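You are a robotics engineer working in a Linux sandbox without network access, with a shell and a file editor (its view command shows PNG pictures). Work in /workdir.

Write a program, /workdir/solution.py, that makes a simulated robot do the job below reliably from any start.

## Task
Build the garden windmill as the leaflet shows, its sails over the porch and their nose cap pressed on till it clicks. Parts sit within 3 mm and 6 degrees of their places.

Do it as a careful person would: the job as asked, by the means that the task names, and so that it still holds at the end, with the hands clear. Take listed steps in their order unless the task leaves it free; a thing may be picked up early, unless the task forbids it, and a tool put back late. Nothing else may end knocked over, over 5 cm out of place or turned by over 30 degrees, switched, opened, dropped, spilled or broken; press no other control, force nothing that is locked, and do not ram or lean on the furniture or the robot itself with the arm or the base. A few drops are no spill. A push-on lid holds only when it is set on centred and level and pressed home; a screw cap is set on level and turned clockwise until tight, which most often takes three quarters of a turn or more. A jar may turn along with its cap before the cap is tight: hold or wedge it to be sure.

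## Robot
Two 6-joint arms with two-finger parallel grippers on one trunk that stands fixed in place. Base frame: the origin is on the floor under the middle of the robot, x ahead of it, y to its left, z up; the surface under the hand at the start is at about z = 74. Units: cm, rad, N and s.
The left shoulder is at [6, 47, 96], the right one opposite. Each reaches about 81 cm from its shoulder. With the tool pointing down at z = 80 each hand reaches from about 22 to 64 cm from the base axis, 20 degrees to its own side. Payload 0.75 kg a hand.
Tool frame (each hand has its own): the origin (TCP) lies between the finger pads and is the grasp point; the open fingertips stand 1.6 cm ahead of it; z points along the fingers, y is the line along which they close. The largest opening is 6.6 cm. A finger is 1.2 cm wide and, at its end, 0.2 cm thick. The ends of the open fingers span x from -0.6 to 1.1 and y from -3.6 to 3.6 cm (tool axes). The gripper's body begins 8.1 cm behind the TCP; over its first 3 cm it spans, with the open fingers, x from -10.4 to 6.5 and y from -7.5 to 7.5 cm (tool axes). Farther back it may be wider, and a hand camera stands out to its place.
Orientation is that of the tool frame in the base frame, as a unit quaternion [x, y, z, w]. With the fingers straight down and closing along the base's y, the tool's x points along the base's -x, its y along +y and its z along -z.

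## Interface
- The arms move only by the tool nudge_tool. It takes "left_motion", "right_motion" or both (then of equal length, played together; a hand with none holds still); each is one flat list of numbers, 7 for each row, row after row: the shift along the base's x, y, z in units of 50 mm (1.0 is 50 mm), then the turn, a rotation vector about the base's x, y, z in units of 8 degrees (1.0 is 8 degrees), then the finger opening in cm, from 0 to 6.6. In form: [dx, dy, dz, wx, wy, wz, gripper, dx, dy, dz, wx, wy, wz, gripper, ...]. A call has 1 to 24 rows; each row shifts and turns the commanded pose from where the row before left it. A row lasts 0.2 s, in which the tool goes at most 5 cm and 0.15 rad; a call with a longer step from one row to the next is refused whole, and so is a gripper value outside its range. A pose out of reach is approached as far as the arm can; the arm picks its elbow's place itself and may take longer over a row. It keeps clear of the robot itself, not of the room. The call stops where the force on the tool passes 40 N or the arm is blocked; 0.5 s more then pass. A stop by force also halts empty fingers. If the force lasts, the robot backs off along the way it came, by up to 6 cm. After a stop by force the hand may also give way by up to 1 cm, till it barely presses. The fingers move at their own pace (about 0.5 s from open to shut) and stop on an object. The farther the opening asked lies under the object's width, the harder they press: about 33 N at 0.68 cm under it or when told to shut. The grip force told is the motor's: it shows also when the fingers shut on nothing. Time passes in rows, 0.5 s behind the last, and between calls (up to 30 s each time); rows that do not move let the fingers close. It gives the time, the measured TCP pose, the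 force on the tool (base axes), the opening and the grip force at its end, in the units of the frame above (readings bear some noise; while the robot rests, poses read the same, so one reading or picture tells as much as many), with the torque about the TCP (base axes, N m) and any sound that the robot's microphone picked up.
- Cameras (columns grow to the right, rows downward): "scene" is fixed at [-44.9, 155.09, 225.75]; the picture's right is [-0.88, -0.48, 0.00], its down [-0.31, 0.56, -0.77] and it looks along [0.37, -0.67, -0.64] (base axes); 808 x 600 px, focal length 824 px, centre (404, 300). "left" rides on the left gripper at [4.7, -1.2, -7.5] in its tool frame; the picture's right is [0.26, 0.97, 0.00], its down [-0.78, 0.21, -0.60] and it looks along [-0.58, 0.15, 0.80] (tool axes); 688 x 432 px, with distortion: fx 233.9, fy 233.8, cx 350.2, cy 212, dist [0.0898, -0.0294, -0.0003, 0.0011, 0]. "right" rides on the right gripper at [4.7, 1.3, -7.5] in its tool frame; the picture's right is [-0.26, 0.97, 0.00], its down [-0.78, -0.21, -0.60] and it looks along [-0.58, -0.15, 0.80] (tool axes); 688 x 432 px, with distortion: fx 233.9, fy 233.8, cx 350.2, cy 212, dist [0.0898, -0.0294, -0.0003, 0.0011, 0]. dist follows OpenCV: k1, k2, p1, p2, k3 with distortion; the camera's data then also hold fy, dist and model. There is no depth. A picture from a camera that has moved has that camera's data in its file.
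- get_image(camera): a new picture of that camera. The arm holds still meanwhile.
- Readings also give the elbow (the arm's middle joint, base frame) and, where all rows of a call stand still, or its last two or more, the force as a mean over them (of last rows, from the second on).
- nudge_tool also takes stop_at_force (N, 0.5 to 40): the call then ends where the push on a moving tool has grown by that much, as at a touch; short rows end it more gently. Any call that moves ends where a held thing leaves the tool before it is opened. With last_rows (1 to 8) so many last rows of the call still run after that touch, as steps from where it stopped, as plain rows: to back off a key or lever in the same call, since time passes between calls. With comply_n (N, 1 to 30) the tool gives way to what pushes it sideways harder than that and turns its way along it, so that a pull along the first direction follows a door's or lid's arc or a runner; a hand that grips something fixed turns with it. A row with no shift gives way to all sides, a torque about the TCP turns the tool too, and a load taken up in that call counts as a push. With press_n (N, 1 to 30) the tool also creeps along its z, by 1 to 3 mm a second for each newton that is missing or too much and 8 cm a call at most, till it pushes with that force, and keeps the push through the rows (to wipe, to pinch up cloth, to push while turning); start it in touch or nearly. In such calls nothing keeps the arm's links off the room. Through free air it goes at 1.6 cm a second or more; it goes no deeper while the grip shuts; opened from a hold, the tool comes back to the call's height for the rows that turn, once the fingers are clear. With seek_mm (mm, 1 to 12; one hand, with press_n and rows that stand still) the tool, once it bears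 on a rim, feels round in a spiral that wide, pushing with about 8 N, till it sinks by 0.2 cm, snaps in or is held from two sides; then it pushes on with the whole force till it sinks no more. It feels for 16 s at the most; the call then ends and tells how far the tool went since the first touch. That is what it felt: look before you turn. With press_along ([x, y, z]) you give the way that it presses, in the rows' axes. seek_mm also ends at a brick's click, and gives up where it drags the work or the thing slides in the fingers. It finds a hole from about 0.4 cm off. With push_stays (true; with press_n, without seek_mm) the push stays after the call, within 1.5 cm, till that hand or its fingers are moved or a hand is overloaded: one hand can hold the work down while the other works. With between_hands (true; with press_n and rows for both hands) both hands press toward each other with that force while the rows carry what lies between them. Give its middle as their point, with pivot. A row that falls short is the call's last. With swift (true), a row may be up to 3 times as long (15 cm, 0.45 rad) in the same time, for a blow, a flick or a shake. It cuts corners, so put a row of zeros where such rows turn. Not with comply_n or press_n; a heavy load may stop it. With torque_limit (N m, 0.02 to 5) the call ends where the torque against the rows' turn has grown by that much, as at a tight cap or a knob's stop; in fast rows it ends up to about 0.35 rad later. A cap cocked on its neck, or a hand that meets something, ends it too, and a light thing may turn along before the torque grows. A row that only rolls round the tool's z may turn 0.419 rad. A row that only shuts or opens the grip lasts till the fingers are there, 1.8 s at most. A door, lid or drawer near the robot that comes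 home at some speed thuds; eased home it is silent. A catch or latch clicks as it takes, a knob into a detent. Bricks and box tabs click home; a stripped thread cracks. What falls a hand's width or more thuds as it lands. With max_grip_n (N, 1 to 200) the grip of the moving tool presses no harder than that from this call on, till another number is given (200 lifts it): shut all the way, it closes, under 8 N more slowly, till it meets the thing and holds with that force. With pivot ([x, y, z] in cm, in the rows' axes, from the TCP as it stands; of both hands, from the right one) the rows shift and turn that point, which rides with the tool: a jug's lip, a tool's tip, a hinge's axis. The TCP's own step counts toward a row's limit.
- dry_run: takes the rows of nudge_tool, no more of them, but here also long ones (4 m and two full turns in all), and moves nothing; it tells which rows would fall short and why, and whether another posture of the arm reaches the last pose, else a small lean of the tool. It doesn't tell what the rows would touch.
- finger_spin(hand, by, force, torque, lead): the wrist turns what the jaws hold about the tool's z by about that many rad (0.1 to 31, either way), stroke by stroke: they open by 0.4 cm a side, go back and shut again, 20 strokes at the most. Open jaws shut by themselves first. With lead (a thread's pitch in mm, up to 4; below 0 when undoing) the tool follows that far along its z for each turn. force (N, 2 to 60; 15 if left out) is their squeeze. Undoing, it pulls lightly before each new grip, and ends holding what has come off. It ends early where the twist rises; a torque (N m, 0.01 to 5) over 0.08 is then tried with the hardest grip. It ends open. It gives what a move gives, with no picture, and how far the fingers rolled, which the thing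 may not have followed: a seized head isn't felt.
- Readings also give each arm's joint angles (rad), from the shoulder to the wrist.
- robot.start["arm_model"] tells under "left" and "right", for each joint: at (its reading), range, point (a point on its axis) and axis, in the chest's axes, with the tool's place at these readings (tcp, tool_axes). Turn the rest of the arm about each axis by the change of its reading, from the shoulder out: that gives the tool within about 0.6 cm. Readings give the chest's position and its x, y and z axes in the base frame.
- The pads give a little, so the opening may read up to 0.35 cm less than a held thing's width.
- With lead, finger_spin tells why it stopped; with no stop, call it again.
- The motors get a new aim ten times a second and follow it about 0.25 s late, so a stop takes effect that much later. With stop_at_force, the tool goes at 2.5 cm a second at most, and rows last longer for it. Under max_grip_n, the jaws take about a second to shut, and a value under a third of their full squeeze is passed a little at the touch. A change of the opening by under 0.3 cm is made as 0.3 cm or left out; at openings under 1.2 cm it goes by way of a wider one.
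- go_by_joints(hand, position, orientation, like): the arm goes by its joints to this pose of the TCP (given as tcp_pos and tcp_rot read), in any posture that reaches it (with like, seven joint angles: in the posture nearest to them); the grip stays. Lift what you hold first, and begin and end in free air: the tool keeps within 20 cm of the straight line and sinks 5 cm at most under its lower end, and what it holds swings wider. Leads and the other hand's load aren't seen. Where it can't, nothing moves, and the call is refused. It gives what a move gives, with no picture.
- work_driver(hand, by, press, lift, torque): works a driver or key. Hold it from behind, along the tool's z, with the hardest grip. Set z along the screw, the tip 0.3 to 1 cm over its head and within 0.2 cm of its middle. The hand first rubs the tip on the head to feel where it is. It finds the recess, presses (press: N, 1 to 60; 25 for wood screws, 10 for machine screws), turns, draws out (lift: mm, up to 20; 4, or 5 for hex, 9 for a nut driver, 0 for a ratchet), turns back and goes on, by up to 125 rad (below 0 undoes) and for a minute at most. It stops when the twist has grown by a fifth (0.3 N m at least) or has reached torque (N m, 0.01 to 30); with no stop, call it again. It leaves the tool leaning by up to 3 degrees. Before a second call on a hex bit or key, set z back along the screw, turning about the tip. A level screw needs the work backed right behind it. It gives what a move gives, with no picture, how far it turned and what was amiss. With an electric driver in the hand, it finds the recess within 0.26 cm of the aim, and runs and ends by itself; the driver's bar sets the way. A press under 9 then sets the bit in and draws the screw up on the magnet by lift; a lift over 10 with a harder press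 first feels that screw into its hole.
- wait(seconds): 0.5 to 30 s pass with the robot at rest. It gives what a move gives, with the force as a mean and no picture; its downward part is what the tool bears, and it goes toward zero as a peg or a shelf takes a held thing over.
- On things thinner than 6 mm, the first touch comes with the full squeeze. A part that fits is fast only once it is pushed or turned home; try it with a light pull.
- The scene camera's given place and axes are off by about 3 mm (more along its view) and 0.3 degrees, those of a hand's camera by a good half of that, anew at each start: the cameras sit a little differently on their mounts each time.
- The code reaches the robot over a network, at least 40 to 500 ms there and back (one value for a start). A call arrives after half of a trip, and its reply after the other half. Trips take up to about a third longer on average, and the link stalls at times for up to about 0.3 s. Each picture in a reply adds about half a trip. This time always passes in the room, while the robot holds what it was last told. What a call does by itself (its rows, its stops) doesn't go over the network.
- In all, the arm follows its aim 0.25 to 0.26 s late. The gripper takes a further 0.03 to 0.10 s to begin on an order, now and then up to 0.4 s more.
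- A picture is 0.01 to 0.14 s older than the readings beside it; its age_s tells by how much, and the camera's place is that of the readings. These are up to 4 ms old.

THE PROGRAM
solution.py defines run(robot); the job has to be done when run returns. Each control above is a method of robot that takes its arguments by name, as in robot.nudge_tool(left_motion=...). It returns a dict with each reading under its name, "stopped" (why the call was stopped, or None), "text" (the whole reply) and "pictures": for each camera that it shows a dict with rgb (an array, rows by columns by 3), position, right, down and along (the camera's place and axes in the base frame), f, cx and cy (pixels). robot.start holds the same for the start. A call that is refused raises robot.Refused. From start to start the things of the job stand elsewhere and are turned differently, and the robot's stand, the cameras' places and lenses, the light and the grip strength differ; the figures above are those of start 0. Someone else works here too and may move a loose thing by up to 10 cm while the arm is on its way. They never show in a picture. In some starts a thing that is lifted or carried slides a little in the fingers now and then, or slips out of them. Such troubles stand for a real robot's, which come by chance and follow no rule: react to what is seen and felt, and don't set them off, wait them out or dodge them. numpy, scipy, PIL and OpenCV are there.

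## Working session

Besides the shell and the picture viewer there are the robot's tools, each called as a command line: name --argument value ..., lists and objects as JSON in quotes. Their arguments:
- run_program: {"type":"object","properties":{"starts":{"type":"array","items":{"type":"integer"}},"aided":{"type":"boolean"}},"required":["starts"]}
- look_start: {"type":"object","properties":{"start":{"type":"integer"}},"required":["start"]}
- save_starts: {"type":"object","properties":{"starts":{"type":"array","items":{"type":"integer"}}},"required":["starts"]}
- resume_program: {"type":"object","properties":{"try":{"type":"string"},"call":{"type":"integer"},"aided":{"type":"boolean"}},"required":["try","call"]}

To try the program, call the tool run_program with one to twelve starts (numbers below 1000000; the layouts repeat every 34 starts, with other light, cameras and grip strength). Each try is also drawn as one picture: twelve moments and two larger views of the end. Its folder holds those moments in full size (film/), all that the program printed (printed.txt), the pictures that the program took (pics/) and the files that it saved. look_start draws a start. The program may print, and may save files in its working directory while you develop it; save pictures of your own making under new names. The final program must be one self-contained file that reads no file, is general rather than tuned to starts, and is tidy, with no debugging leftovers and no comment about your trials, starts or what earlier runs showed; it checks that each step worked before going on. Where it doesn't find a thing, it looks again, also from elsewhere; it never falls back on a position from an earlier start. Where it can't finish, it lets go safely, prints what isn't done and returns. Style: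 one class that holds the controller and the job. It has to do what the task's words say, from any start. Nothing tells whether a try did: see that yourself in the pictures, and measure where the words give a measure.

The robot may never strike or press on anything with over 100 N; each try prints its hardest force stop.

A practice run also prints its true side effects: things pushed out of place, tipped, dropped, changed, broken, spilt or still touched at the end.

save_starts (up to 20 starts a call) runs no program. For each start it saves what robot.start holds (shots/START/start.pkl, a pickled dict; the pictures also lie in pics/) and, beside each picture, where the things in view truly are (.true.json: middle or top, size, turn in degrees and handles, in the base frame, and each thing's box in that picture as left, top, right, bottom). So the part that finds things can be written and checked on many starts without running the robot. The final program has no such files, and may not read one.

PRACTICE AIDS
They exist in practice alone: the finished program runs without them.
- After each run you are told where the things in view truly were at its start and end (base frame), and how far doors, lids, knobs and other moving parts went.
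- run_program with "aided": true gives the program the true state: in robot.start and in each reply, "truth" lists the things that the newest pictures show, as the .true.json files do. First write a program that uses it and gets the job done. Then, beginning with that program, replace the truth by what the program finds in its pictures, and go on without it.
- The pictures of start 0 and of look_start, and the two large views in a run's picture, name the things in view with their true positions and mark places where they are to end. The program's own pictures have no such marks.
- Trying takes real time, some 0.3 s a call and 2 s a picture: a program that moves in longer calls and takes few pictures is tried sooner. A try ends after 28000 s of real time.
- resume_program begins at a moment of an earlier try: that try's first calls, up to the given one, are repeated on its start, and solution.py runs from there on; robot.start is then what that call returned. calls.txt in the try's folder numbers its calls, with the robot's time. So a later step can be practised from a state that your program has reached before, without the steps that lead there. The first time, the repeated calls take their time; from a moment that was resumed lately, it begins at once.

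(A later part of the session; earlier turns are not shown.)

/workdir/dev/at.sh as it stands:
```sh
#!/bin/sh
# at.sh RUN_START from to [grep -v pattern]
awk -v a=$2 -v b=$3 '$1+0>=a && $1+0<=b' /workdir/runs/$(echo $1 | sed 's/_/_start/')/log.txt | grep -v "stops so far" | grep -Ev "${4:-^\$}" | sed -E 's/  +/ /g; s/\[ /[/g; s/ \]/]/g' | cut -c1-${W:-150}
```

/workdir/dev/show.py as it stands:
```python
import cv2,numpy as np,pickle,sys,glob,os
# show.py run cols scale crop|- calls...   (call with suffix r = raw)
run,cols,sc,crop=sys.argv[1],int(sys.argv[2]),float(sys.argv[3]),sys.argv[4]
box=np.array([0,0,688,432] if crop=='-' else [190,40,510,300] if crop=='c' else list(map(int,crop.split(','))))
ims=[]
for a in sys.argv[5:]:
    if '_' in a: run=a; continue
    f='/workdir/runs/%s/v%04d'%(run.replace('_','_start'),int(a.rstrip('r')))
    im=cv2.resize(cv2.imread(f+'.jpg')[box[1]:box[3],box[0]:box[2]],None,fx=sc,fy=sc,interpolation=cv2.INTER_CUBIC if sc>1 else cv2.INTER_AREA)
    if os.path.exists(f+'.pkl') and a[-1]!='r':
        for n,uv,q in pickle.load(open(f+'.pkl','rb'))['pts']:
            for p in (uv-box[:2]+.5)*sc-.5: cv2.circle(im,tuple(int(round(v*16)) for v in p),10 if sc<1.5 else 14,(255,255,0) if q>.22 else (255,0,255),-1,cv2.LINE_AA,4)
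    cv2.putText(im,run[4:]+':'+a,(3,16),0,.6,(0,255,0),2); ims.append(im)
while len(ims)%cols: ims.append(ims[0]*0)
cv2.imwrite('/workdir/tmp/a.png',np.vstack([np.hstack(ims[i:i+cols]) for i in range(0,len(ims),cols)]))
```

View /workdir/tmp/a.png

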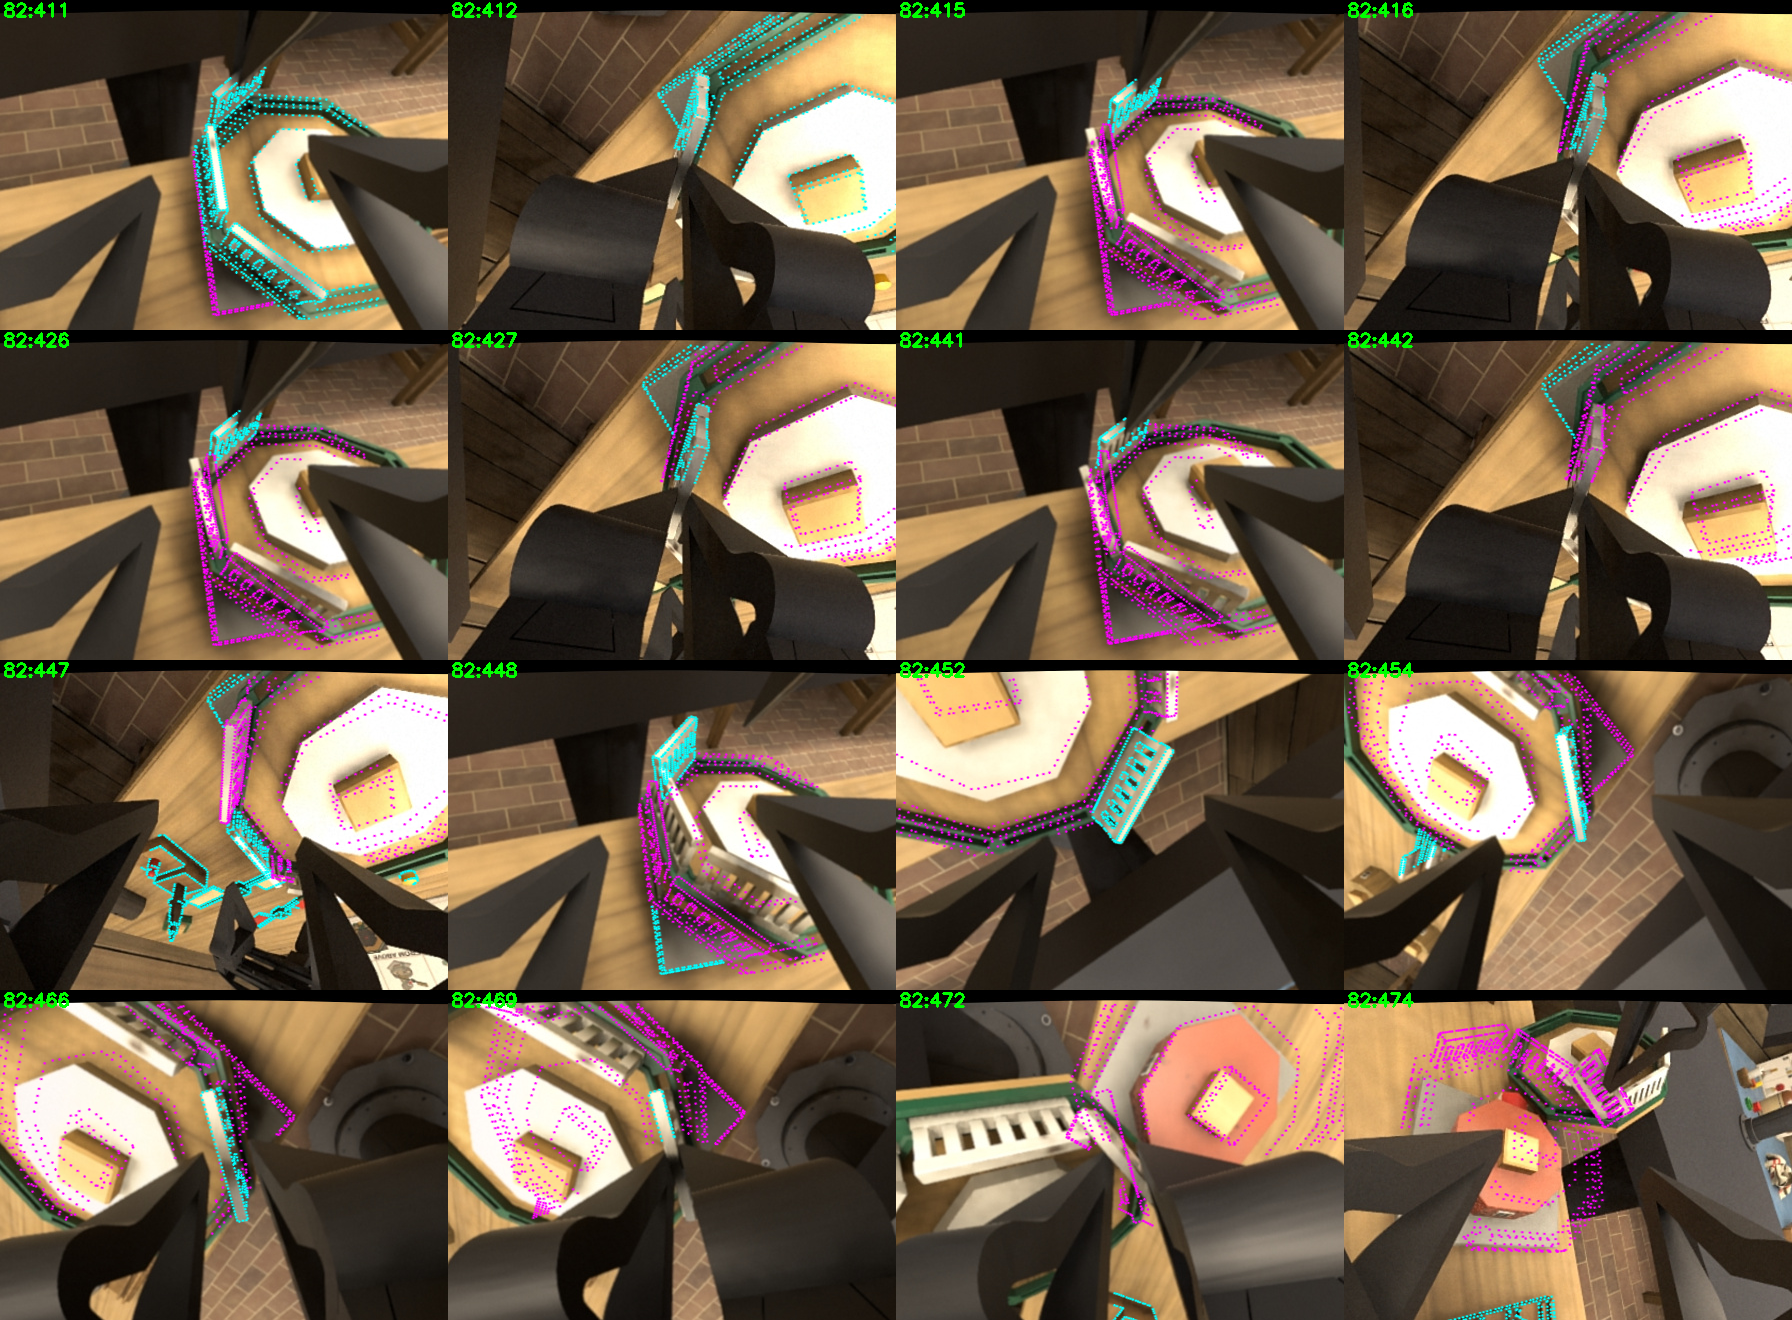

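```bash
cd /workdir && cat src/e_belief.py
```

```text
# ---------------------------------------------------------------- the job

def seat_on(base, pose, rim, lead=np.eye(4), aside=(0, 0), yields=False, drop=0, enough=0.25,
            play=(0.03, 0.03, 0.015, 0.002, 0.002, 0.016)):
    """A part's place on another.

    The part comes in against the z of `lead`, which are axes on it, from a start that may lie aside, and may first
    touch `rim` short of its place. A base that yields tips under a light push. The part goes the last `drop` by its
    own weight, and counts as in from `enough` on. `play` is how loosely it sits.
    """
    return Bag(on=base, pose=pose, rim=rim, lead=lead, start=np.r_[aside, rim + 2], yields=yields,
               short=drop + 0.1 * yields, enough=enough, play=play)


def spot_at(pose):
    return seat_on(None, pose, 0.1, level_axes(pose), enough=0.45, play=(0.3, 0.3, 0.02, 0.002, 0.002, 0.05))


def finial_hole(base, pose):
    return seat_on(base, pose, 1.1, drop=0.3, enough=0.55, play=(0.05, 0.05, 0.03, 0.03, 0.03, 0.03))


STOREYS = ["large", "medium", "small"]
SAILS = ["cream", "red"]
FIXTURES = ["rack", "block", "leaflet"]
FITTINGS = ["porch", "finial"] + RAILINGS
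STEPS = ["porch", "deck"] + RAILINGS + STOREYS + ["floor", "shaft", "roof", "cream", "red", "nose", "finial"]
SEATS = dict(
    porch=seat_on("foot", move(0, -5.775, 1.42), 0.5, aside=(0, -1.8), play=(0.05, 0.05, 0.015, 0.002, 0.002, 0.025)),
    deck=seat_on("foot", move(z=5.8), 1.4), large=seat_on("deck", move(z=1.8), 1.4),
    medium=seat_on("large", move(z=4.4), 1.4), small=seat_on("medium", move(z=4.2), 1.4),
    floor=seat_on("small", move(z=4.0), 1.4),
    shaft=seat_on("floor", move(0, 2.85, 2.6) @ spin(X, np.pi / 2), 0.8, move(0, -0.8, 3.5) @ spin(X, -np.pi / 2),
                  play=(0.05, 0.05, 0.02, 0.006, 0.01, 0.015)),
    roof=seat_on("floor", move(z=1.8), 1.6, play=(0.06, 0.06, 0.02, 0.003, 0.003, 0.012)),
    cream=seat_on("shaft", move(z=7.6), 3.3, yields=True, play=(0.03, 0.03, 0.08, 0.03, 0.03, 0.03)),
    red=seat_on("shaft", upright(0, 0, 8.8, np.pi / 2), 2.1, yields=True, play=(0.03, 0.03, 0.08, 0.03, 0.03, 0.04)),
    finial=finial_hole("roof", move(0, -0.1, 3.0)),
    nose=seat_on("shaft", move(z=10.0), 0.9, yields=True, enough=0.45, play=(0.03, 0.03, 0.05, 0.02, 0.02, 0.02)),
    **{name: seat_on("deck", spin(Z, k * np.pi / 4) @ move(0, -7.7, 0.8), 0.77, yields=True,
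                     play=(0.025, 0.025, 0.015, 0.02, 0.002, 0.008)) for k, name in enumerate(RAILINGS)})
HOLDERS = dict(
    shaft=seat_on("block", move(z=0.6), 2.6, play=(0.05, 0.05, 0.02, 0.025, 0.025, 0.03)),
    finial=finial_hole("block", move(0, -5.5, 0.9)),
    **{name: seat_on("rack", place, 0.7, play=(0.05, 0.03, 0.02, 0.01, 0.005, 0.01))
       for name, place in zip(RAILINGS, RACK_PLACES)})
LOOKALIKES = dict(foot=4, deck=2, porch=2, floor=2, roof=2, large=2, medium=2, small=2)
SEARCH_ORDER = ["red", "leaflet", "deck", "rack", "cream", "floor", *STOREYS, "roof", "block", "porch", "finial", "nose"]
OUTLOOKS = ((30, 13, -15, -5), (40, 13, -15, 4), (50, 14, -18, 17), (52, 38, -15, 15), (42, 42, -15, 3), (30, 42, -15, -5))
YARD = solid_set([(lathe(12, (21, 0), (21, 9)), "slab")], 50)
SCRAPE = np.array([1, 1, 8])
DRAG = 8.0
PATIENCE = 12
FOUND = 0.25
SURE = 0.47
DETOUR = 2.0
STAND_OFF = 3.5
LIFT = 3.5
SLIP = (0.3, 0.03, 0.3, 0.03, 0.15, 0.02)
NUDGE = (0.5, 0.5, 0.02, 0.002, 0.002, 0.12)
JOLT = (0.4, 0.4, 0.3, 0.08, 0.08, 0.1)

ARM_DOUBTS = dict(base=(0.35, 0.35, 0.35, 0.007, 0.007, 0.007), offsets=(0.015, 0.015, 0.015, 0.045, 0.04, 0.045),
                  mount=(0.17, 0.17, 0.35, 0.003, 0.003, 0.003), sway=(0.025, 0.025, 0.025, 0.002, 0.002, 0.002))
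ON_TABLE = (1.5, 1.5, 0.02, 0.002, 0.002, 0.2)


class Windmill:
    """The controller and the job."""

    def __init__(self, robot):
        self.robot = robot
        self.random = np.random.default_rng(0)
        self.parts, self.arms, self.reversible, self.table = {}, {}, {}, None
        self.unsure, self.failures, self.reviewed, self.sited, self.snapped = [], [], None, False, False
        names = [(hand, kind) for hand in HANDS for kind in ARM_DOUBTS] + ["foot"] + STEPS + FIXTURES
        self.slots = {name: slice(6 * k, 6 * k + 6) for k, name in enumerate(names)}
        self.doubt = np.zeros((6 * len(names), 6 * len(names)))
        for hand in HANDS:
            joints = np.delete(robot.start["arm_model"][hand]["at"], 2) * JOINT_SIGNS[hand]
            mount = inv(SHOULDERS[hand] @ joint_frames(joints)[-1]) @ camera_pose(robot.start["pictures"][hand])
            self.arms[hand] = Bag(base=SHOULDERS[hand], offsets=np.zeros(6), mount=mount, sway=np.eye(4),
                                  told_mount=mount, joints=joints, aim=joints, in_step=False, parked=False,
                                  opening=WIDEST, width=WIDEST, load=None, grip=None, origin=None, push=np.zeros(6))
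        self.doubt_arms()

    # ------------------------------------------------------------ what is believed to be where

    def doubt_arms(self):
        for hand in HANDS:
            for kind, spread in ARM_DOUBTS.items():
                self.tie((hand, kind), np.diag(np.square(spread)))

    def tie(self, name, noise, source=None):
        """Makes the error of a state that of `source`, a linear map of all errors, plus noise."""
        slot = self.slots[name]
        source = np.zeros((6, len(self.doubt))) if source is None else source
        shared = source @ self.doubt
        self.doubt[slot], self.doubt[:, slot] = shared, shared.T
        self.doubt[slot, slot] = shared @ source.T + noise

    def loosen(self, name, spread, axes=np.eye(4)):
        """Allows that a part, with what rests on it, has moved by about this much, in axes given from its own."""
        root = np.zeros((len(self.doubt), 6))
        for other in self.pile(name):
            root[self.slots[other]] = adjoint(inv(self.pose_of(other)) @ self.pose_of(name) @ axes) * spread
        self.doubt += root @ root.T

    def pile(self, name):
        """A part and all that rests on it."""
        return [name] + [top for other, part in self.parts.items() if part.on == name for top in self.pile(other)]

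    def pass_to(self, name, hand):
        """Takes a part to ride with this hand from now on, or with none."""
        part, pose, motion = self.parts[name], self.pose_of(name), self.part_motion(name)
        self.arms[hand or part.hand].load = hand and name
        if hand:
            pose, motion = inv(self.camera(hand)) @ pose, motion - self.hand_motion(hand, pose)
            part.on = part.seat = None
        part.pose, part.hand = pose, hand
        self.tie(name, 0, motion)

    def enter(self, name, pose, spread, on=None, axes=np.eye(4)):
        """Takes a part to be at this pose, resting on another part or else on the table."""
        source = adjoint(inv(pose) @ self.pose_of(on)) @ self.part_motion(on) if on else None
        self.parts[name] = Bag(model=MODELS[name], pose=pose, hand=None, on=on, seat=None)
        self.tie(name, 0, source)
        self.loosen(name, spread, axes)

    def set_down(self, name, pose, spread):
        """Takes a part to rest at about this pose, on the table or on or against a pair of sails that lies there."""
        corners = apply(pose, MODELS[name].corners)
        sole = corners[corners[:, Z] < corners[:, Z].min() + 0.05]
        on, level, heights = None, 0, np.array([0.39, 0.6, 1.2])
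        for sails in self.parts.keys() & SAILS if name in ("finial", "nose") else ():
            probes = np.r_[sole.mean(0)[:2], TABLE - 0.1] + np.outer(heights, UP)
            away = distance_to(MODELS[sails].bulk, apply(inv(self.pose_of(sails)), probes))
            if away.min() < 1.5:
                on, level = sails, max(level, *heights * (away < 0.05))
        self.enter(name, shifted(pose, (TABLE + level - sole[:, Z].min()) * UP),
                   (spread, spread, 0.2 if on else 0.02, 0.002, 0.002, 0.08), axes=inv(pose) @ move(*sole.mean(0)))
        self.parts[name].on = on

    def chain(self, name):
        """A part and those that bear it, as far as they sit in seats."""
        return [name] + (self.chain(self.parts[name].on) if self.parts[name].seat else [])

    def seat(self, name, seat):
        """Takes a part to sit in a seat, as loosely as that lets it."""
        self.enter(name, self.seat_pose(seat), seat.play, seat.on, seat.lead)
        self.parts[name].seat = seat

    def mounted(self, name):
        return name in self.parts and self.parts[name].seat is SEATS.get(name, False)

    def settle(self):
        """Takes the parts of the mill to have sunk back into their seats after a touch, where their play lets them lie."""
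        seats = {name: self.parts[name].seat for name in self.pile("foot") if self.parts[name].seat}
        offs = [self.off_seat(name, seat) * (1, 1, 0, 0, 0, 1) for name, seat in seats.items()]
        for (name, seat), off in zip(seats.items(), offs):
            self.seat(name, seat)
            self.parts[name].pose = self.entry(seat) @ twist(np.clip(off / seat.play, -1.5, 1.5) * seat.play) @ inv(seat.lead)

    def allow_lean(self, seat):
        """Allows that the parts under a seat have given way a little to a push."""
        for base in self.chain(seat.on):
            self.loosen(base, (0.02, 0.02, 0.04, 0.01, 0.01, 0.007))

    def seat_pose(self, seat):
        return self.pose_of(seat.on) @ seat.pose if seat.on else seat.pose

    def entry(self, seat):
        """Axes at the end of a part's way into a seat; z points back along that way."""
        return self.seat_pose(seat) @ seat.lead

    def off_seat(self, name, seat):
        """The twist by which a part lies off a seat, in the axes of its entry."""
        return untwist(inv(self.entry(seat)) @ self.pose_of(name) @ seat.lead)

    def entered(self, name, seat):
        """Whether a part is at least part of the way into a seat."""
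        off = self.off_seat(name, seat)
        return length(off[:2]) < 0.5 and length(off[3:]) < 0.2 and -0.5 < off[Z] < seat.rim + 0.4

    def upset_of(self, name):
        """The part at the bottom of those that bear this one, and how it may have been disturbed."""
        base = self.chain(name)[-1]
        return {base: (JOLT if self.parts[base].on else NUDGE, level_axes(self.pose_of(base)))}

    def set_joints(self, hand, joints):
        """Notes a new posture; the part of the arm's error that depends on posture fades with the change."""
        arm, slot = self.arms[hand], self.slots[hand, "sway"]
        kept = np.exp(-length(joints - arm.joints) / 0.6)
        arm.joints, arm.sway = joints, twist(kept * untwist(arm.sway))
        self.tie((hand, "sway"), (1 - kept ** 2) * np.diag(np.square(ARM_DOUBTS["sway"])),
                 kept * np.eye(len(self.doubt))[slot])

    def tool(self, hand, joints=None):
        arm = self.arms[hand]
        return arm.base @ joint_frames((arm.joints if joints is None else joints) + arm.offsets)[-1] @ arm.sway

    def camera(self, hand, joints=None):
        return self.tool(hand, joints) @ self.arms[hand].mount

    def joints_for(self, hand, tool):
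        arm = self.arms[hand]
        return solve_joints(inv(arm.base) @ tool @ inv(arm.sway)) - arm.offsets

    def pose_of(self, name):
        """A part's pose in the base frame; that of a held part is kept from the hand's camera."""
        part = self.parts[name]
        return self.camera(part.hand) @ part.pose if part.hand else part.pose

    def hand_motion(self, hand, pose):
        """How all errors move a pose that rides with the hand's camera, in that pose's axes."""
        arm, motion, into = self.arms[hand], np.zeros((6, len(self.doubt))), inv(pose)
        for kind, axes in (("base", arm.base), ("sway", self.tool(hand)), ("mount", self.camera(hand))):
            motion[:, self.slots[hand, kind]] = adjoint(into @ axes)
        motion[:, self.slots[hand, "offsets"]] = joint_motion(arm.joints + arm.offsets, inv(arm.base) @ pose)
        return motion

    def part_motion(self, name):
        """How all errors move a part, in its own axes."""
        hand = self.parts[name].hand
        motion = self.hand_motion(hand, self.pose_of(name)) if hand else np.zeros((6, len(self.doubt)))
        motion[:, self.slots[name]] = np.eye(6)
        return motion

    def correct(self, motion, information, pull):
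        """The Kalman update for evidence about the twist that `motion` maps the errors to."""
        shared = self.doubt @ motion.T
        gain = shared @ inv(np.eye(len(motion)) + information @ motion @ shared)
        self.doubt -= gain @ information @ shared.T
        self.doubt = (self.doubt + self.doubt.T) / 2
        steps = (gain @ pull).reshape(-1, 6)
        for name, step, change in zip(self.slots, steps, twist(steps)):
            if name in self.parts:
                self.parts[name].pose = self.parts[name].pose @ change
            elif isinstance(name, tuple):
                arm, kind = vars(self.arms[name[0]]), name[1]
                arm[kind] = arm[kind] + step if kind == "offsets" else arm[kind] @ change

    # ------------------------------------------------------------ seeing

    def snap(self, hand):
        """A new picture from a hand's camera, with the fingers masked."""
        arm = self.arms[hand]
        view = develop(self.robot.get_image(camera=hand)["pictures"][hand])
        self.set_joints(hand, solve_joints(inv(SHOULDERS[hand]) @ view.pose @ inv(arm.told_mount)))
        view.hand, view.joints, view.pose, view.whole = hand, arm.joints, self.camera(hand), view.free.copy()
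        view.jaws, arm.view = self.jaws(view.pose), view
        for corners in (FINGER, KNUCKLE):
            for jaw in np.split(jaw_points(corners, arm.width), 2):
                blank_out(view, view.free, apply(inv(arm.mount), jaw), 5)
        return view

    def jaws(self, camera):
        """All four fingers as bodies, in a camera's axes."""
        return [(JAW, inv(camera) @ self.tool(hand) @ np.diag([1, side, 1, 1]) @ move(y=arm.width / 2))
                for hand, arm in self.arms.items() for side in (1, -1)]

    def recall(self, view):
        """Puts the belief about an arm into the posture in which it took this picture."""
        self.set_joints(view.hand, view.joints)
        view.pose = self.camera(view.hand)

    def scene(self, view, thing, pose, but=None):
        """A thing at this pose and, behind it in the list, the parts that may overlap it in the picture."""
        into = inv(view.pose)
        bodies = [(thing, into @ pose)]
        bodies += [(part.model, into @ self.pose_of(name)) for name, part in self.parts.items() if name != but]
        bodies += view.jaws
        boxes = [project(view, apply(at, solids.corners)) for solids, at in bodies]
        return [body for body, corners in zip(bodies, boxes)
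                if (corners.min(0) <= boxes[0].max(0)).all() and (corners.max(0) >= boxes[0].min(0)).all()]

    def scene_of(self, view, name):
        return self.scene(view, MODELS[name], self.pose_of(name), name)

    def observe(self, view, name, guess=None, upset=None):
        """Fits a part to a picture and, if it is found there, learns from it. Gives the fit or None.

        An upset is a spread and axes by which the part may have moved; it counts if the picture clearly says so.
        """
        view.pose, pose = self.camera(view.hand), self.pose_of(name)
        if self.parts[name].hand == view.hand:
            view = changed(view, free=view.whole)
        motion = self.part_motion(name) - self.hand_motion(view.hand, pose)
        noise = self.fit_noise(view, self.parts[name].model, pose)
        spread, bodies = motion @ self.doubt @ motion.T + noise, self.scene_of(view, name)
        if guess is None:
            fit = fit_body(view, bodies, spread, self.random)
        else:
            fit = fit_body(view, [(self.parts[name].model, guess)], 100 * noise, self.random)
            fit.pull += fit.information @ untwist(inv(pose) @ view.pose @ guess)
        moved, first = 0, fit
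        for scale in (0.3, 1, 1) if upset else ():
            root = adjoint(upset[1]) * upset[0] * scale
            other = fit_body(view, bodies, spread + root @ root.T, self.random)
            if other and other.quality > 0.32 and (not fit or support(other) > 1.25 * support(fit) + 2):
                fit, moved = other, scale
        part = self.parts[name]
        if upset and (part.hand or part.on) and fit and fit.quality <= FOUND:
            jump = far_fit(view, bodies, spread, upset, 2 * fit.quality * support(fit) + 10, self.random)
            if jump is not None:
                self.trace("jump", name, untwist(inv(upset[1]) @ jump @ upset[1]))
                part.pose = part.pose @ jump
                self.loosen(name, np.multiply(upset[0], 2), inv(jump) @ upset[1])
                return self.observe(view, name)
        if moved:
            self.trace("upset", name, moved, fit.step, support(fit), first and support(first))
            self.loosen(name, np.multiply(upset[0], moved), upset[1])
        if fit:
            fit.found = fit.quality > FOUND
            if fit.found:
                damping = inv(np.eye(6) + fit.information @ noise)
                self.correct(motion, damping @ fit.information, damping @ fit.pull)
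        return fit

    def look(self, hand, **upsets):
        """Takes a picture and learns from every part in it, the largest first and those that may have moved last."""
        view, ranks = self.snap(hand), {}
        for name, part in self.parts.items():
            points = apply(inv(view.pose) @ self.pose_of(name), part.model.bulk.points)
            pixels = project(view, points)
            pixels = pixels[lookup(view.whole if part.hand else view.free, pixels) > 0]
            if len(pixels) > 2 and name != "leaflet" and length(points).min() < 45:
                ranks[name] = bool(upsets.keys() & self.chain(name)), name not in upsets, -length(np.ptp(pixels, axis=0))
        view.fits = {name: self.observe(view, name, upset=upsets.get(name)) for name in sorted(ranks, key=ranks.get)}
        view.found = [name for name, fit in view.fits.items() if fit and fit.found]
        return view

    def pin(self, motion, off, spread):
        """Learns that a twist, believed to be `off`, is in fact nil within this spread."""
        information = np.diag(np.power(spread, -2.0))
        self.correct(motion, information, -information @ off)

    @staticmethod
    def fit_noise(view, thing, pose):
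        """The error that a fit keeps however many edges it has, from blur and flaws of the model."""
        sight = place_of(inv(pose) @ view.pose) - thing.middle
        across = 0.004 + 0.1 * length(sight) / view.f
        noise = np.diag(np.repeat([across ** 2, (0.001 + 0.7 * across / thing.radius) ** 2], 3))
        noise[:3, :3] += np.outer(sight, sight) * (0.7 * across / thing.radius) ** 2
        return adjoint(move(*thing.middle)) @ noise @ adjoint(move(*thing.middle)).T

    def mark_claimed(self, views, under=()):
        """Marks what known parts account for; those named as `under` count as ground to stand on."""
        for view in views:
            view.pose, view.unclaimed, view.ground = self.camera(view.hand, view.joints), view.free.copy(), view.wood.copy()
            for name, part in self.parts.items():
                mask = np.ones_like(view.free) if name in under else view.unclaimed
                for corners, _ in part.model.bulk.shapes:
                    blank_out(view, mask, apply(inv(view.pose) @ self.pose_of(name), corners), 1)
                for paint in np.unique(part.model.paints, axis=0) if name in under else ():
                    like = likeness(view, view.tone[mask == 0], paint, np.float32(1))
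                    view.ground[mask == 0] = np.maximum(view.ground[mask == 0], like)

    def on_table(self, points, margin=0.5):
        return (np.abs(apply(inv(self.table), points)) < TABLE_HALF - margin)[..., :2].all(-1)

    def locate(self, views, thing, allowed, rests=(np.eye(4),), slack=1.5):
        """The best place for a thing by colours and edges, or None if there is no good one."""
        best = None
        for rest in rests:
            for rank, found in enumerate(search(views, thing, rest, self.random, allowed)):
                if rank >= (4 if best and best.merit > SURE else 10):
                    break
                root = adjoint(inv(rest)) * (0.3, 0.3, 0.15, 0.01, 0.01, 0.02 + 0.2 / thing.radius) * slack
                fits = [fit_body(view, self.scene(view, thing, found.pose), root @ root.T, self.random)
                        for view in found.views if found.score > 0.01]
                found.fits, found.rest = [fit for fit in fits if fit], rest
                if found.fits:
                    counts = np.array([len(fit.weights) for fit in found.fits])
                    found.quality = counts @ [fit.quality for fit in found.fits] / (20 + counts.sum())
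                    found.merit = found.quality + 0.5 * found.score
                    self.trace("cand", thing.key, place_of(found.pose)[:2], yaw_of(found.pose) / DEG, found.score, found.quality, rest[Z, Z])
                    if found.merit > (best.merit if best else 0.27):
                        best = found
        if best:
            step = max(best.fits, key=lambda fit: fit.quality * fit.weights.sum()).step
            best.pose = standing(stance_of(best.pose @ twist(step) @ inv(best.rest))) @ best.rest
        return best

    def learn_from(self, views, names):
        """Learns from pictures of a round that the arms have just ended."""
        for view in views:
            self.recall(view)
            for name in names:
                self.observe(view, name)
        for view in views:
            self.recall(self.arms[view.hand].view)

    def face_right_way(self, views, name):
        """Turns the belief about a nearly symmetric part the way the colours say, and notes if they leave doubt."""
        turns = LOOKALIKES[name]
        ways, misses = spin(Z, np.arange(turns) * 2 * np.pi / (turns * MODELS[name].turns)), 0
        for view in views:
            view.pose = self.camera(view.hand, view.joints)
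            (thing, pose), *others = self.scene_of(view, name)
            misses += mismatches(view, [[(thing, pose @ way)] + others for way in ways], apply(pose, thing.corners))
        self.relabel(name, ways[misses.argmin()])
        self.reversible[name] = np.diff(np.sort(misses))[0] < 90
        self.trace("facing", name, misses - misses.min())

    def relabel(self, name, turn):
        """Gives a part new axes, as where a turn leaves it the same."""
        self.parts[name].pose = self.parts[name].pose @ turn
        self.tie(name, 0, adjoint(inv(turn)) @ np.eye(len(self.doubt))[self.slots[name]])

    def anchor_cameras(self, views):
        """Finds the foot with each hand's camera, which sets the arms' geometry roughly right."""
        self.mark_claimed(views)
        sightings = []
        for hand in HANDS:
            finds = [self.locate([view], MODELS["foot"], ahead, slack=3) for view in views if view.hand == hand]
            found = max(filter(None, finds), key=lambda found: found.merit * len(found.fits[0].weights) ** 0.3)
            sightings.append((found.views[0], inv(found.views[0].pose) @ found.pose))
        pose = sightings[0][0].pose @ sightings[0][1]
        for _ in range(2):
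            self.doubt_arms()
            self.enter("foot", standing(stance_of(pose)), np.multiply(ON_TABLE, (4, 4, 1, 1, 1, 1)))
            for view, seen in sightings:
                self.recall(view)
                quarters = round((yaw_of(pose) - yaw_of(view.pose @ seen)) / (np.pi / 2))
                self.observe(view, "foot", seen @ spin(Z, quarters * np.pi / 2))
            self.learn_from(views, ["foot"])
            pose = self.pose_of("foot")
        self.mark_claimed(views)
        self.table = find_table(views)

    def discover(self, views, name, allowed):
        """Looks for a thing in the pictures and enters it anew, with whatever sits on it."""
        seats = {other: seat for other, seat in HOLDERS.items() if seat.on == name and other != "finial"}
        known = dict(self.parts)
        if name in known:
            seats = {other: known[other].seat for other in self.pile(name)[1:] if self.chain(other)[-1] == name}
        self.parts = {other: part for other, part in known.items() if other not in (name, *seats)}
        self.mark_claimed(views, under=SAILS if name in ("finial", "nose") else ())
        found = self.locate(views, laden(name, seats), allowed, [np.eye(4), *TOPPLED.get(name, [])],
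                            6 if name == "leaflet" else 1.5)
        self.parts = known
        if found:
            self.set_down(name, found.pose, 3 if name == "leaflet" else 0.3)
            if name in LOOKALIKES and not seats:
                self.face_right_way(found.views, name)
            for other, seat in seats.items():
                self.seat(other, seat)
            self.learn_from(found.views, [name, *seats])
        return found

    def trace(self, *what):
        pass
```

```bash
cd /workdir && grep -E "=====|left |unseen|lean|TROUBLE|NOTE" runs/041_start93/log.txt | sed -E 's/  +/ /g' | grep -v " look " | cut -c1-120 | sed -n 1,62p
```

```text
26 ===== site cpu 15
135 ===== porch cpu 52
160 left porch True [ 0.12 -0.03 0.07 -0.02 0. 0. ]
160 ===== porch cpu 53
186 left porch True [ 0.01 0.03 0.06 -0. 0.01 -0. ]
186 ===== deck cpu 54
186 plan deck to foot skew 0.00 left 0.47 3.00 -0.50
226 left deck True [-0.08 -0.01 0.04 -0. 0. 0. ]
226 ===== railing 1 cpu 59
261 left railing 1 True [ 0.03 0.06 -0.02 0. 0.01 -0. ]
261 ===== railing 8 cpu 64
298 left railing 8 True [-0.02 0.02 -0.01 0. 0.01 -0.01]
298 ===== railing 2 cpu 67
298 plan railing 2 to deck skew 0.00 left 0.29 0.50 0.17
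346 left railing 2 True [ 0.03 -0.07 -0.01 -0.02 0. 0. ]
346 ===== railing 2 cpu 72
386 left railing 2 True [ 0.02 0.05 -0.02 0.01 0. 0. ]
386 ===== railing 7 cpu 76
427 left railing 7 True [-0. 0.04 -0.03 0.02 0. 0. ]
427 ===== railing 3 cpu 80
427 plan railing 3 to deck skew 0.00 left 0.71 0.50 0.50
468 left railing 3 True [ 0.02 -0.02 -0.02 -0.02 -0. -0. ]
468 ===== railing 6 cpu 85
468 plan railing 6 to deck skew 0.00 left 0.17 0.50 0.17
525 left railing 6 True [ 0.05 0.06 0.01 0.01 0. -0. ]
525 ===== railing 4 cpu 92
525 plan railing 4 to deck skew 0.00 left 0.29 0.50 -0.34
630 left railing 4 True [-0.04 0.03 -0. 0.01 -0. -0.01]
630 ===== railing 5 cpu 104
630 plan railing 5 to deck skew 0.00 left 0.24 0.50 0.17
677 left railing 5 True [ 0.04 0.03 -0.01 0.01 0. -0. ]
677 ===== large cpu 112
677 plan large to deck skew 0.00 left 0.40 3.00 -0.50
711 left large True [ 0.03 0.03 -0.02 0. -0. -0.01]
711 ===== medium cpu 115
711 plan medium to large skew 0.00 left 0.37 3.00 -0.50
739 left medium True [-0.04 0.01 -0.02 0. -0. -0. ]
739 ===== small cpu 116
739 plan small to medium skew 0.00 left 0.56 3.00 -0.50
773 left small True [-0.01 0.02 0. 0. 0. -0.01]
773 ===== floor cpu 118
801 left floor True [ 0.02 0.02 -0.02 -0. 0. 0. ]
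801 ===== shaft cpu 120
834 left shaft True [ 0.02 0.04 0.04 0. -0. -0.01]
834 ===== roof cpu 122
861 left roof True [0. 0.05 0.01 0. 0.01 0. ]
861 ===== cream cpu 124
933 left cream True [-0.01 -0.04 0.03 0.01 0.01 0. ]
933 ===== red cpu 137
1000 left red True [-0.04 -0.05 0.01 -0.01 -0. 0. ]
1000 ===== nose cpu 150
1078 NOTE heard: snap
1091 left nose True [-0.01 0.02 -0.04 0.01 0. -0. ]
1091 ===== finial cpu 161
1119 left finial True [-0.02 0.08 -0.06 0.01 -0.02 -0. ]
1130 lean [ 0.08 0.19 20.17] [ 0.35 -5.78 22.77] 1.83
1134 lean [ 0.1 0.15 20.17] [ 0.18 -5.84 22.77] 0.14
1138 lean [ 0.08 0.09 20.19] [ 0.1 -5.91 22.78] -0.40
1142 lean [ 0.09 0.07 20.19] [ 0.06 -5.92 22.77] -0.79
1153 unseen {'nose', 'railing 1', 'shaft', 'railing 2', 'finial', 'railing 6', 'railing 7', 'railing 8'}
1297 TROUBLE Trouble with the finial: the railing 7 is nowhere to be seen. []
1340 TROUBLE Trouble with the finial: the railing 7 is nowhere to be seen. []
```

View /workdir/runs/041_start93/film.png

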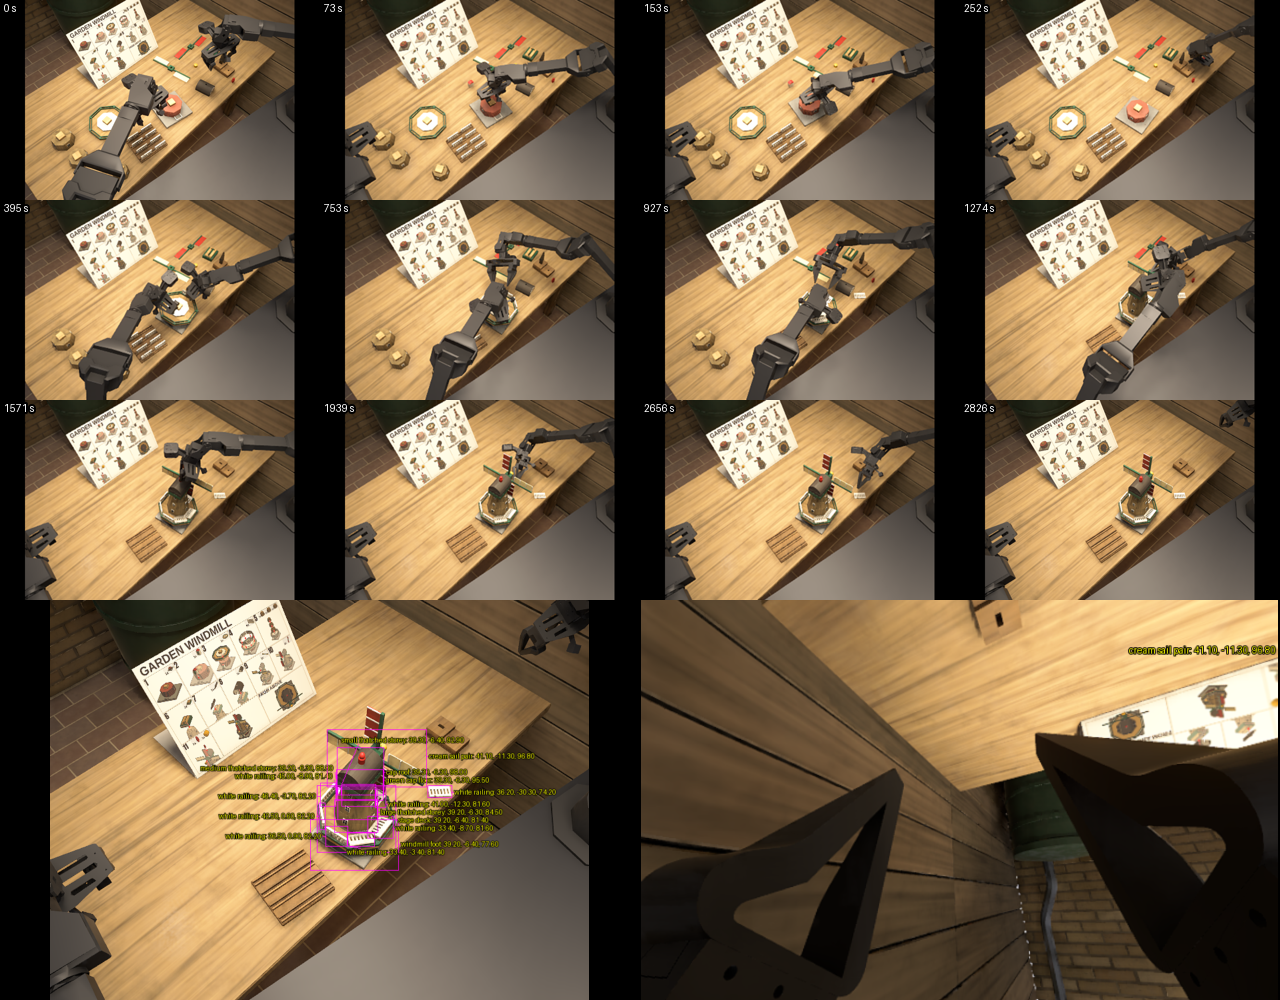

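```bash
cd /workdir && W=130 dev/at.sh 041_93 535 632 "look left" | sed -E 's/ (cre|red|blo|sha|roo|fin|nos|rac|flo|foo|por):[0-9]+//g'
```

```text
535 held 0.38 [-0.01 0. -0.15 0. 0. 0.]
539 look right dec:46 rai1:52 rai2:47 rai3:53 rai8:45 rai5:52 rai4:36
544 look right dec:44 rai1:49 rai2:47 rai3:55 rai8:47 rai5:52 rai4:33
545 hover [0. 0. 1.02] [-0.05 -0.1 0.9 0. 0. -0.] [0.02 0.04 0.02]
548 look right dec:44 rai1:49 rai2:48 rai3:54 rai8:48 rai5:52 rai4:31
549 hover [0. 0. 1.02] [-0.02 -0.12 0.81 -0. 0. 0.] [0.01 0.06 0.07]
552 look right dec:45 rai1:53 rai2:49 rai3:55 rai8:47 rai5:54 rai4:30
553 hover [0. 0. 1.02] [0.02 -0.06 0.87 0. -0. 0.] [0.03 0.08 0.06]
556 look right dec:45 rai1:49 rai2:52 rai3:54 rai8:47 rai5:54 rai4:35
557 hover [0. 0. 1.02] [0.03 -0.07 0.96 -0. -0. 0.] [0.04 0.09 0.06]
558 lower [0.11 0.11 0.67 0. -0. 0.] [0. -0. 0.]
560 look right dec:46 rai1:51 rai2:47 rai3:55 rai8:47 rai5:53 rai4:30
561 lower [0.07 0.07 0.52 -0. 0. -0.] [-0. 0.01 0.01]
563 upset railing 4 1 [-0. -0.04 0.47 -0.01 -0.02 -0.01] 18.96 13.53
563 look right dec:45 rai1:49 rai2:46 rai3:59 rai8:46 rai5:53 rai4:32
564 lower [0.06 0.03 0.75 -0.01 -0.01 -0.01] [0.05 0.02 0.01]
566 look right dec:44 rai1:44 rai2:50 rai3:58 rai8:45 rai5:53 rai4:36
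567 lower [-0. 0.01 0.54 -0.01 -0. -0.01] [0.09 0.03 0.01]
569 look right dec:44 rai1:45 rai2:51 rai3:57 rai8:47 rai5:54 rai4:38
570 lower [-0.02 -0.06 0.51 -0.01 0. -0.] [0.09 0.02 0.]
572 look right dec:38 rai1:36 rai2:45 rai3:47 rai8:54 rai5:51 rai4:39
573 lower [-0.06 -0.05 0.45 -0.06 0. 0.] [0.06 -0.01 -0.17]
578 look right dec:45 rai1:42 rai2:48 rai3:59 rai8:48 rai5:52 rai4:29
579 hover [0. 0. 0.85] [-0.02 -0.01 1.12 0.01 -0. 0.] [0.06 0.07 -0.07]
582 look right dec:19 rai1:6 rai2:23 rai3:45 rai8:9 rai5:54 rai4:27
583 hover [0. 0. 0.85] [-0.07 0.06 1.08 0. 0. -0.] [0.09 0.05 -0.21]
586 look right dec:13 rai1:9 rai2:23 rai3:24 rai8:26 rai5:51 rai4:29
587 hover [0. 0. 0.85] [-0.03 0.04 0.97 -0. 0.01 0.] [0.09 0. -0.31]
588 lower [-0.13 -0.19 0.71 -0. 0.01 -0.01] [-0. 0. 0.]
590 look right dec:43 rai1:46 rai2:51 rai3:49 rai8:11 rai5:52 rai4:39
591 lower [0.02 -0.09 0.41 -0. 0. 0.] [-0.04 -0.06 -0.]
593 look right dec:28 rai1:40 rai2:42 rai3:51 rai8:6 rai5:51 rai6:17 rai4:37
594 lower [0.05 0.03 0.46 -0.07 0. 0.01] [-0.11 -0.19 -0.31]
598 look right dec:42 rai1:43 rai2:47 rai3:57 rai8:15 rai5:52 rai4:32
602 look right dec:20 rai1:4 rai2:35 rai3:53 rai5:51 rai8:9 rai4:29
603 hover [0. 0. 0.86] [-0.09 -0.12 0.96 -0. 0. -0.] [0.16 0.04 -0.39]
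606 look right dec:45 rai1:51 rai2:38 rai3:51 rai5:54 rai8:23 rai4:36
607 hover [0. 0. 0.86] [0.1 -0.08 0.42 -0. -0. -0.] [0.11 0.06 -0.24]
610 look right dec:22 rai1:6 rai2:28 rai3:43 rai5:54 rai8:22 rai4:27
611 hover [0. 0. 0.86] [-0.05 -0.08 0.91 -0. 0.01 -0.] [0.14 0.08 -0.29]
614 look right dec:21 rai1:11 rai2:32 rai3:42 rai5:55 rai8:25 rai4:27
615 hover [0. 0. 0.86] [-0.07 -0.1 0.9 -0. 0.01 -0.] [0.18 0.1 -0.33]
616 lower [-0.07 -0.1 0.86 -0. 0.01 -0.] [0. -0. 0.]
617 lower [-0.07 -0.12 0.73 -0. 0.01 -0.] [0. -0. 0.]
618 lower [-0.13 -0.09 0.69 -0. 0.01 -0.] [0. -0. 0.]
620 look right dec:7 rai1:12 rai2:9 rai3:10 rai5:53 rai8:5 rai4:28
621 lower [-0.1 -0.2 0.43 -0.01 0.01 0.] [-0.01 0. -0.01]
623 look right dec:3 rai1:7 rai2:11 rai3:9 rai5:56 rai8:2 rai4:37
624 lower [-0.08 -0.35 0.01 -0.01 0.01 0.] [-0.02 0. -0.02]
630 look right dec:37 rai1:15 rai2:0 rai4:36 rai3:59 rai5:55 rai8:23
630 left railing 4 True [-0.04 0.03 -0. 0.01 -0. -0.01]
630 ===== railing 5 cpu 104
630 plan railing 5 to deck skew 0.00 left 0.24 0.50 0.17
```

```bash
cd /workdir/dev && python show.py 041_93 4 1.0 120,0,568,330 556 557 572 573 582 583 586 587 606 607 610 611 620 621 623 630; cd ..;  W=130 dev/at.sh 041_93 570 632 "look right|hover|lower" | sed -E 's/ (cre|red|blo|sha|roo|fin|nos|rac|flo|por):[0-9]+//g'
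```

```text
570 look left dec:58 foo:42 rai1:42 rai4:6
573 look left dec:53 foo:37 rai1:33 rai4:10
579 look left dec:54 foo:33 rai1:44 rai4:10 rai8:51
583 look left dec:17 foo:37 rai1:12 rai4:8 rai8:0
587 look left dec:6 foo:40 rai1:6 rai4:5 rai8:0
591 look left dec:56 foo:31 rai1:40 rai4:11
594 look left dec:6 foo:39 rai1:12 rai4:11
599 look left dec:56 foo:28 rai1:38 rai4:9 rai8:13
603 look left dec:16 foo:26 rai1:12 rai4:9 rai8:4
607 look left dec:55 foo:27 rai1:41 rai4:7
611 look left dec:14 foo:28 rai1:13 rai4:10 rai8:7
615 look left dec:14 foo:29 rai1:11 rai4:10 rai8:3
621 look left dec:8 foo:31 rai1:3 rai4:11
624 look left dec:4 foo:44 rai1:2 rai4:10
629 look left dec:44 foo:37 rai1:1 rai8:7 rai3:62 rai4:31
630 left railing 4 True [-0.04 0.03 -0. 0.01 -0. -0.01]
630 ===== railing 5 cpu 104
630 plan railing 5 to deck skew 0.00 left 0.24 0.50 0.17
```

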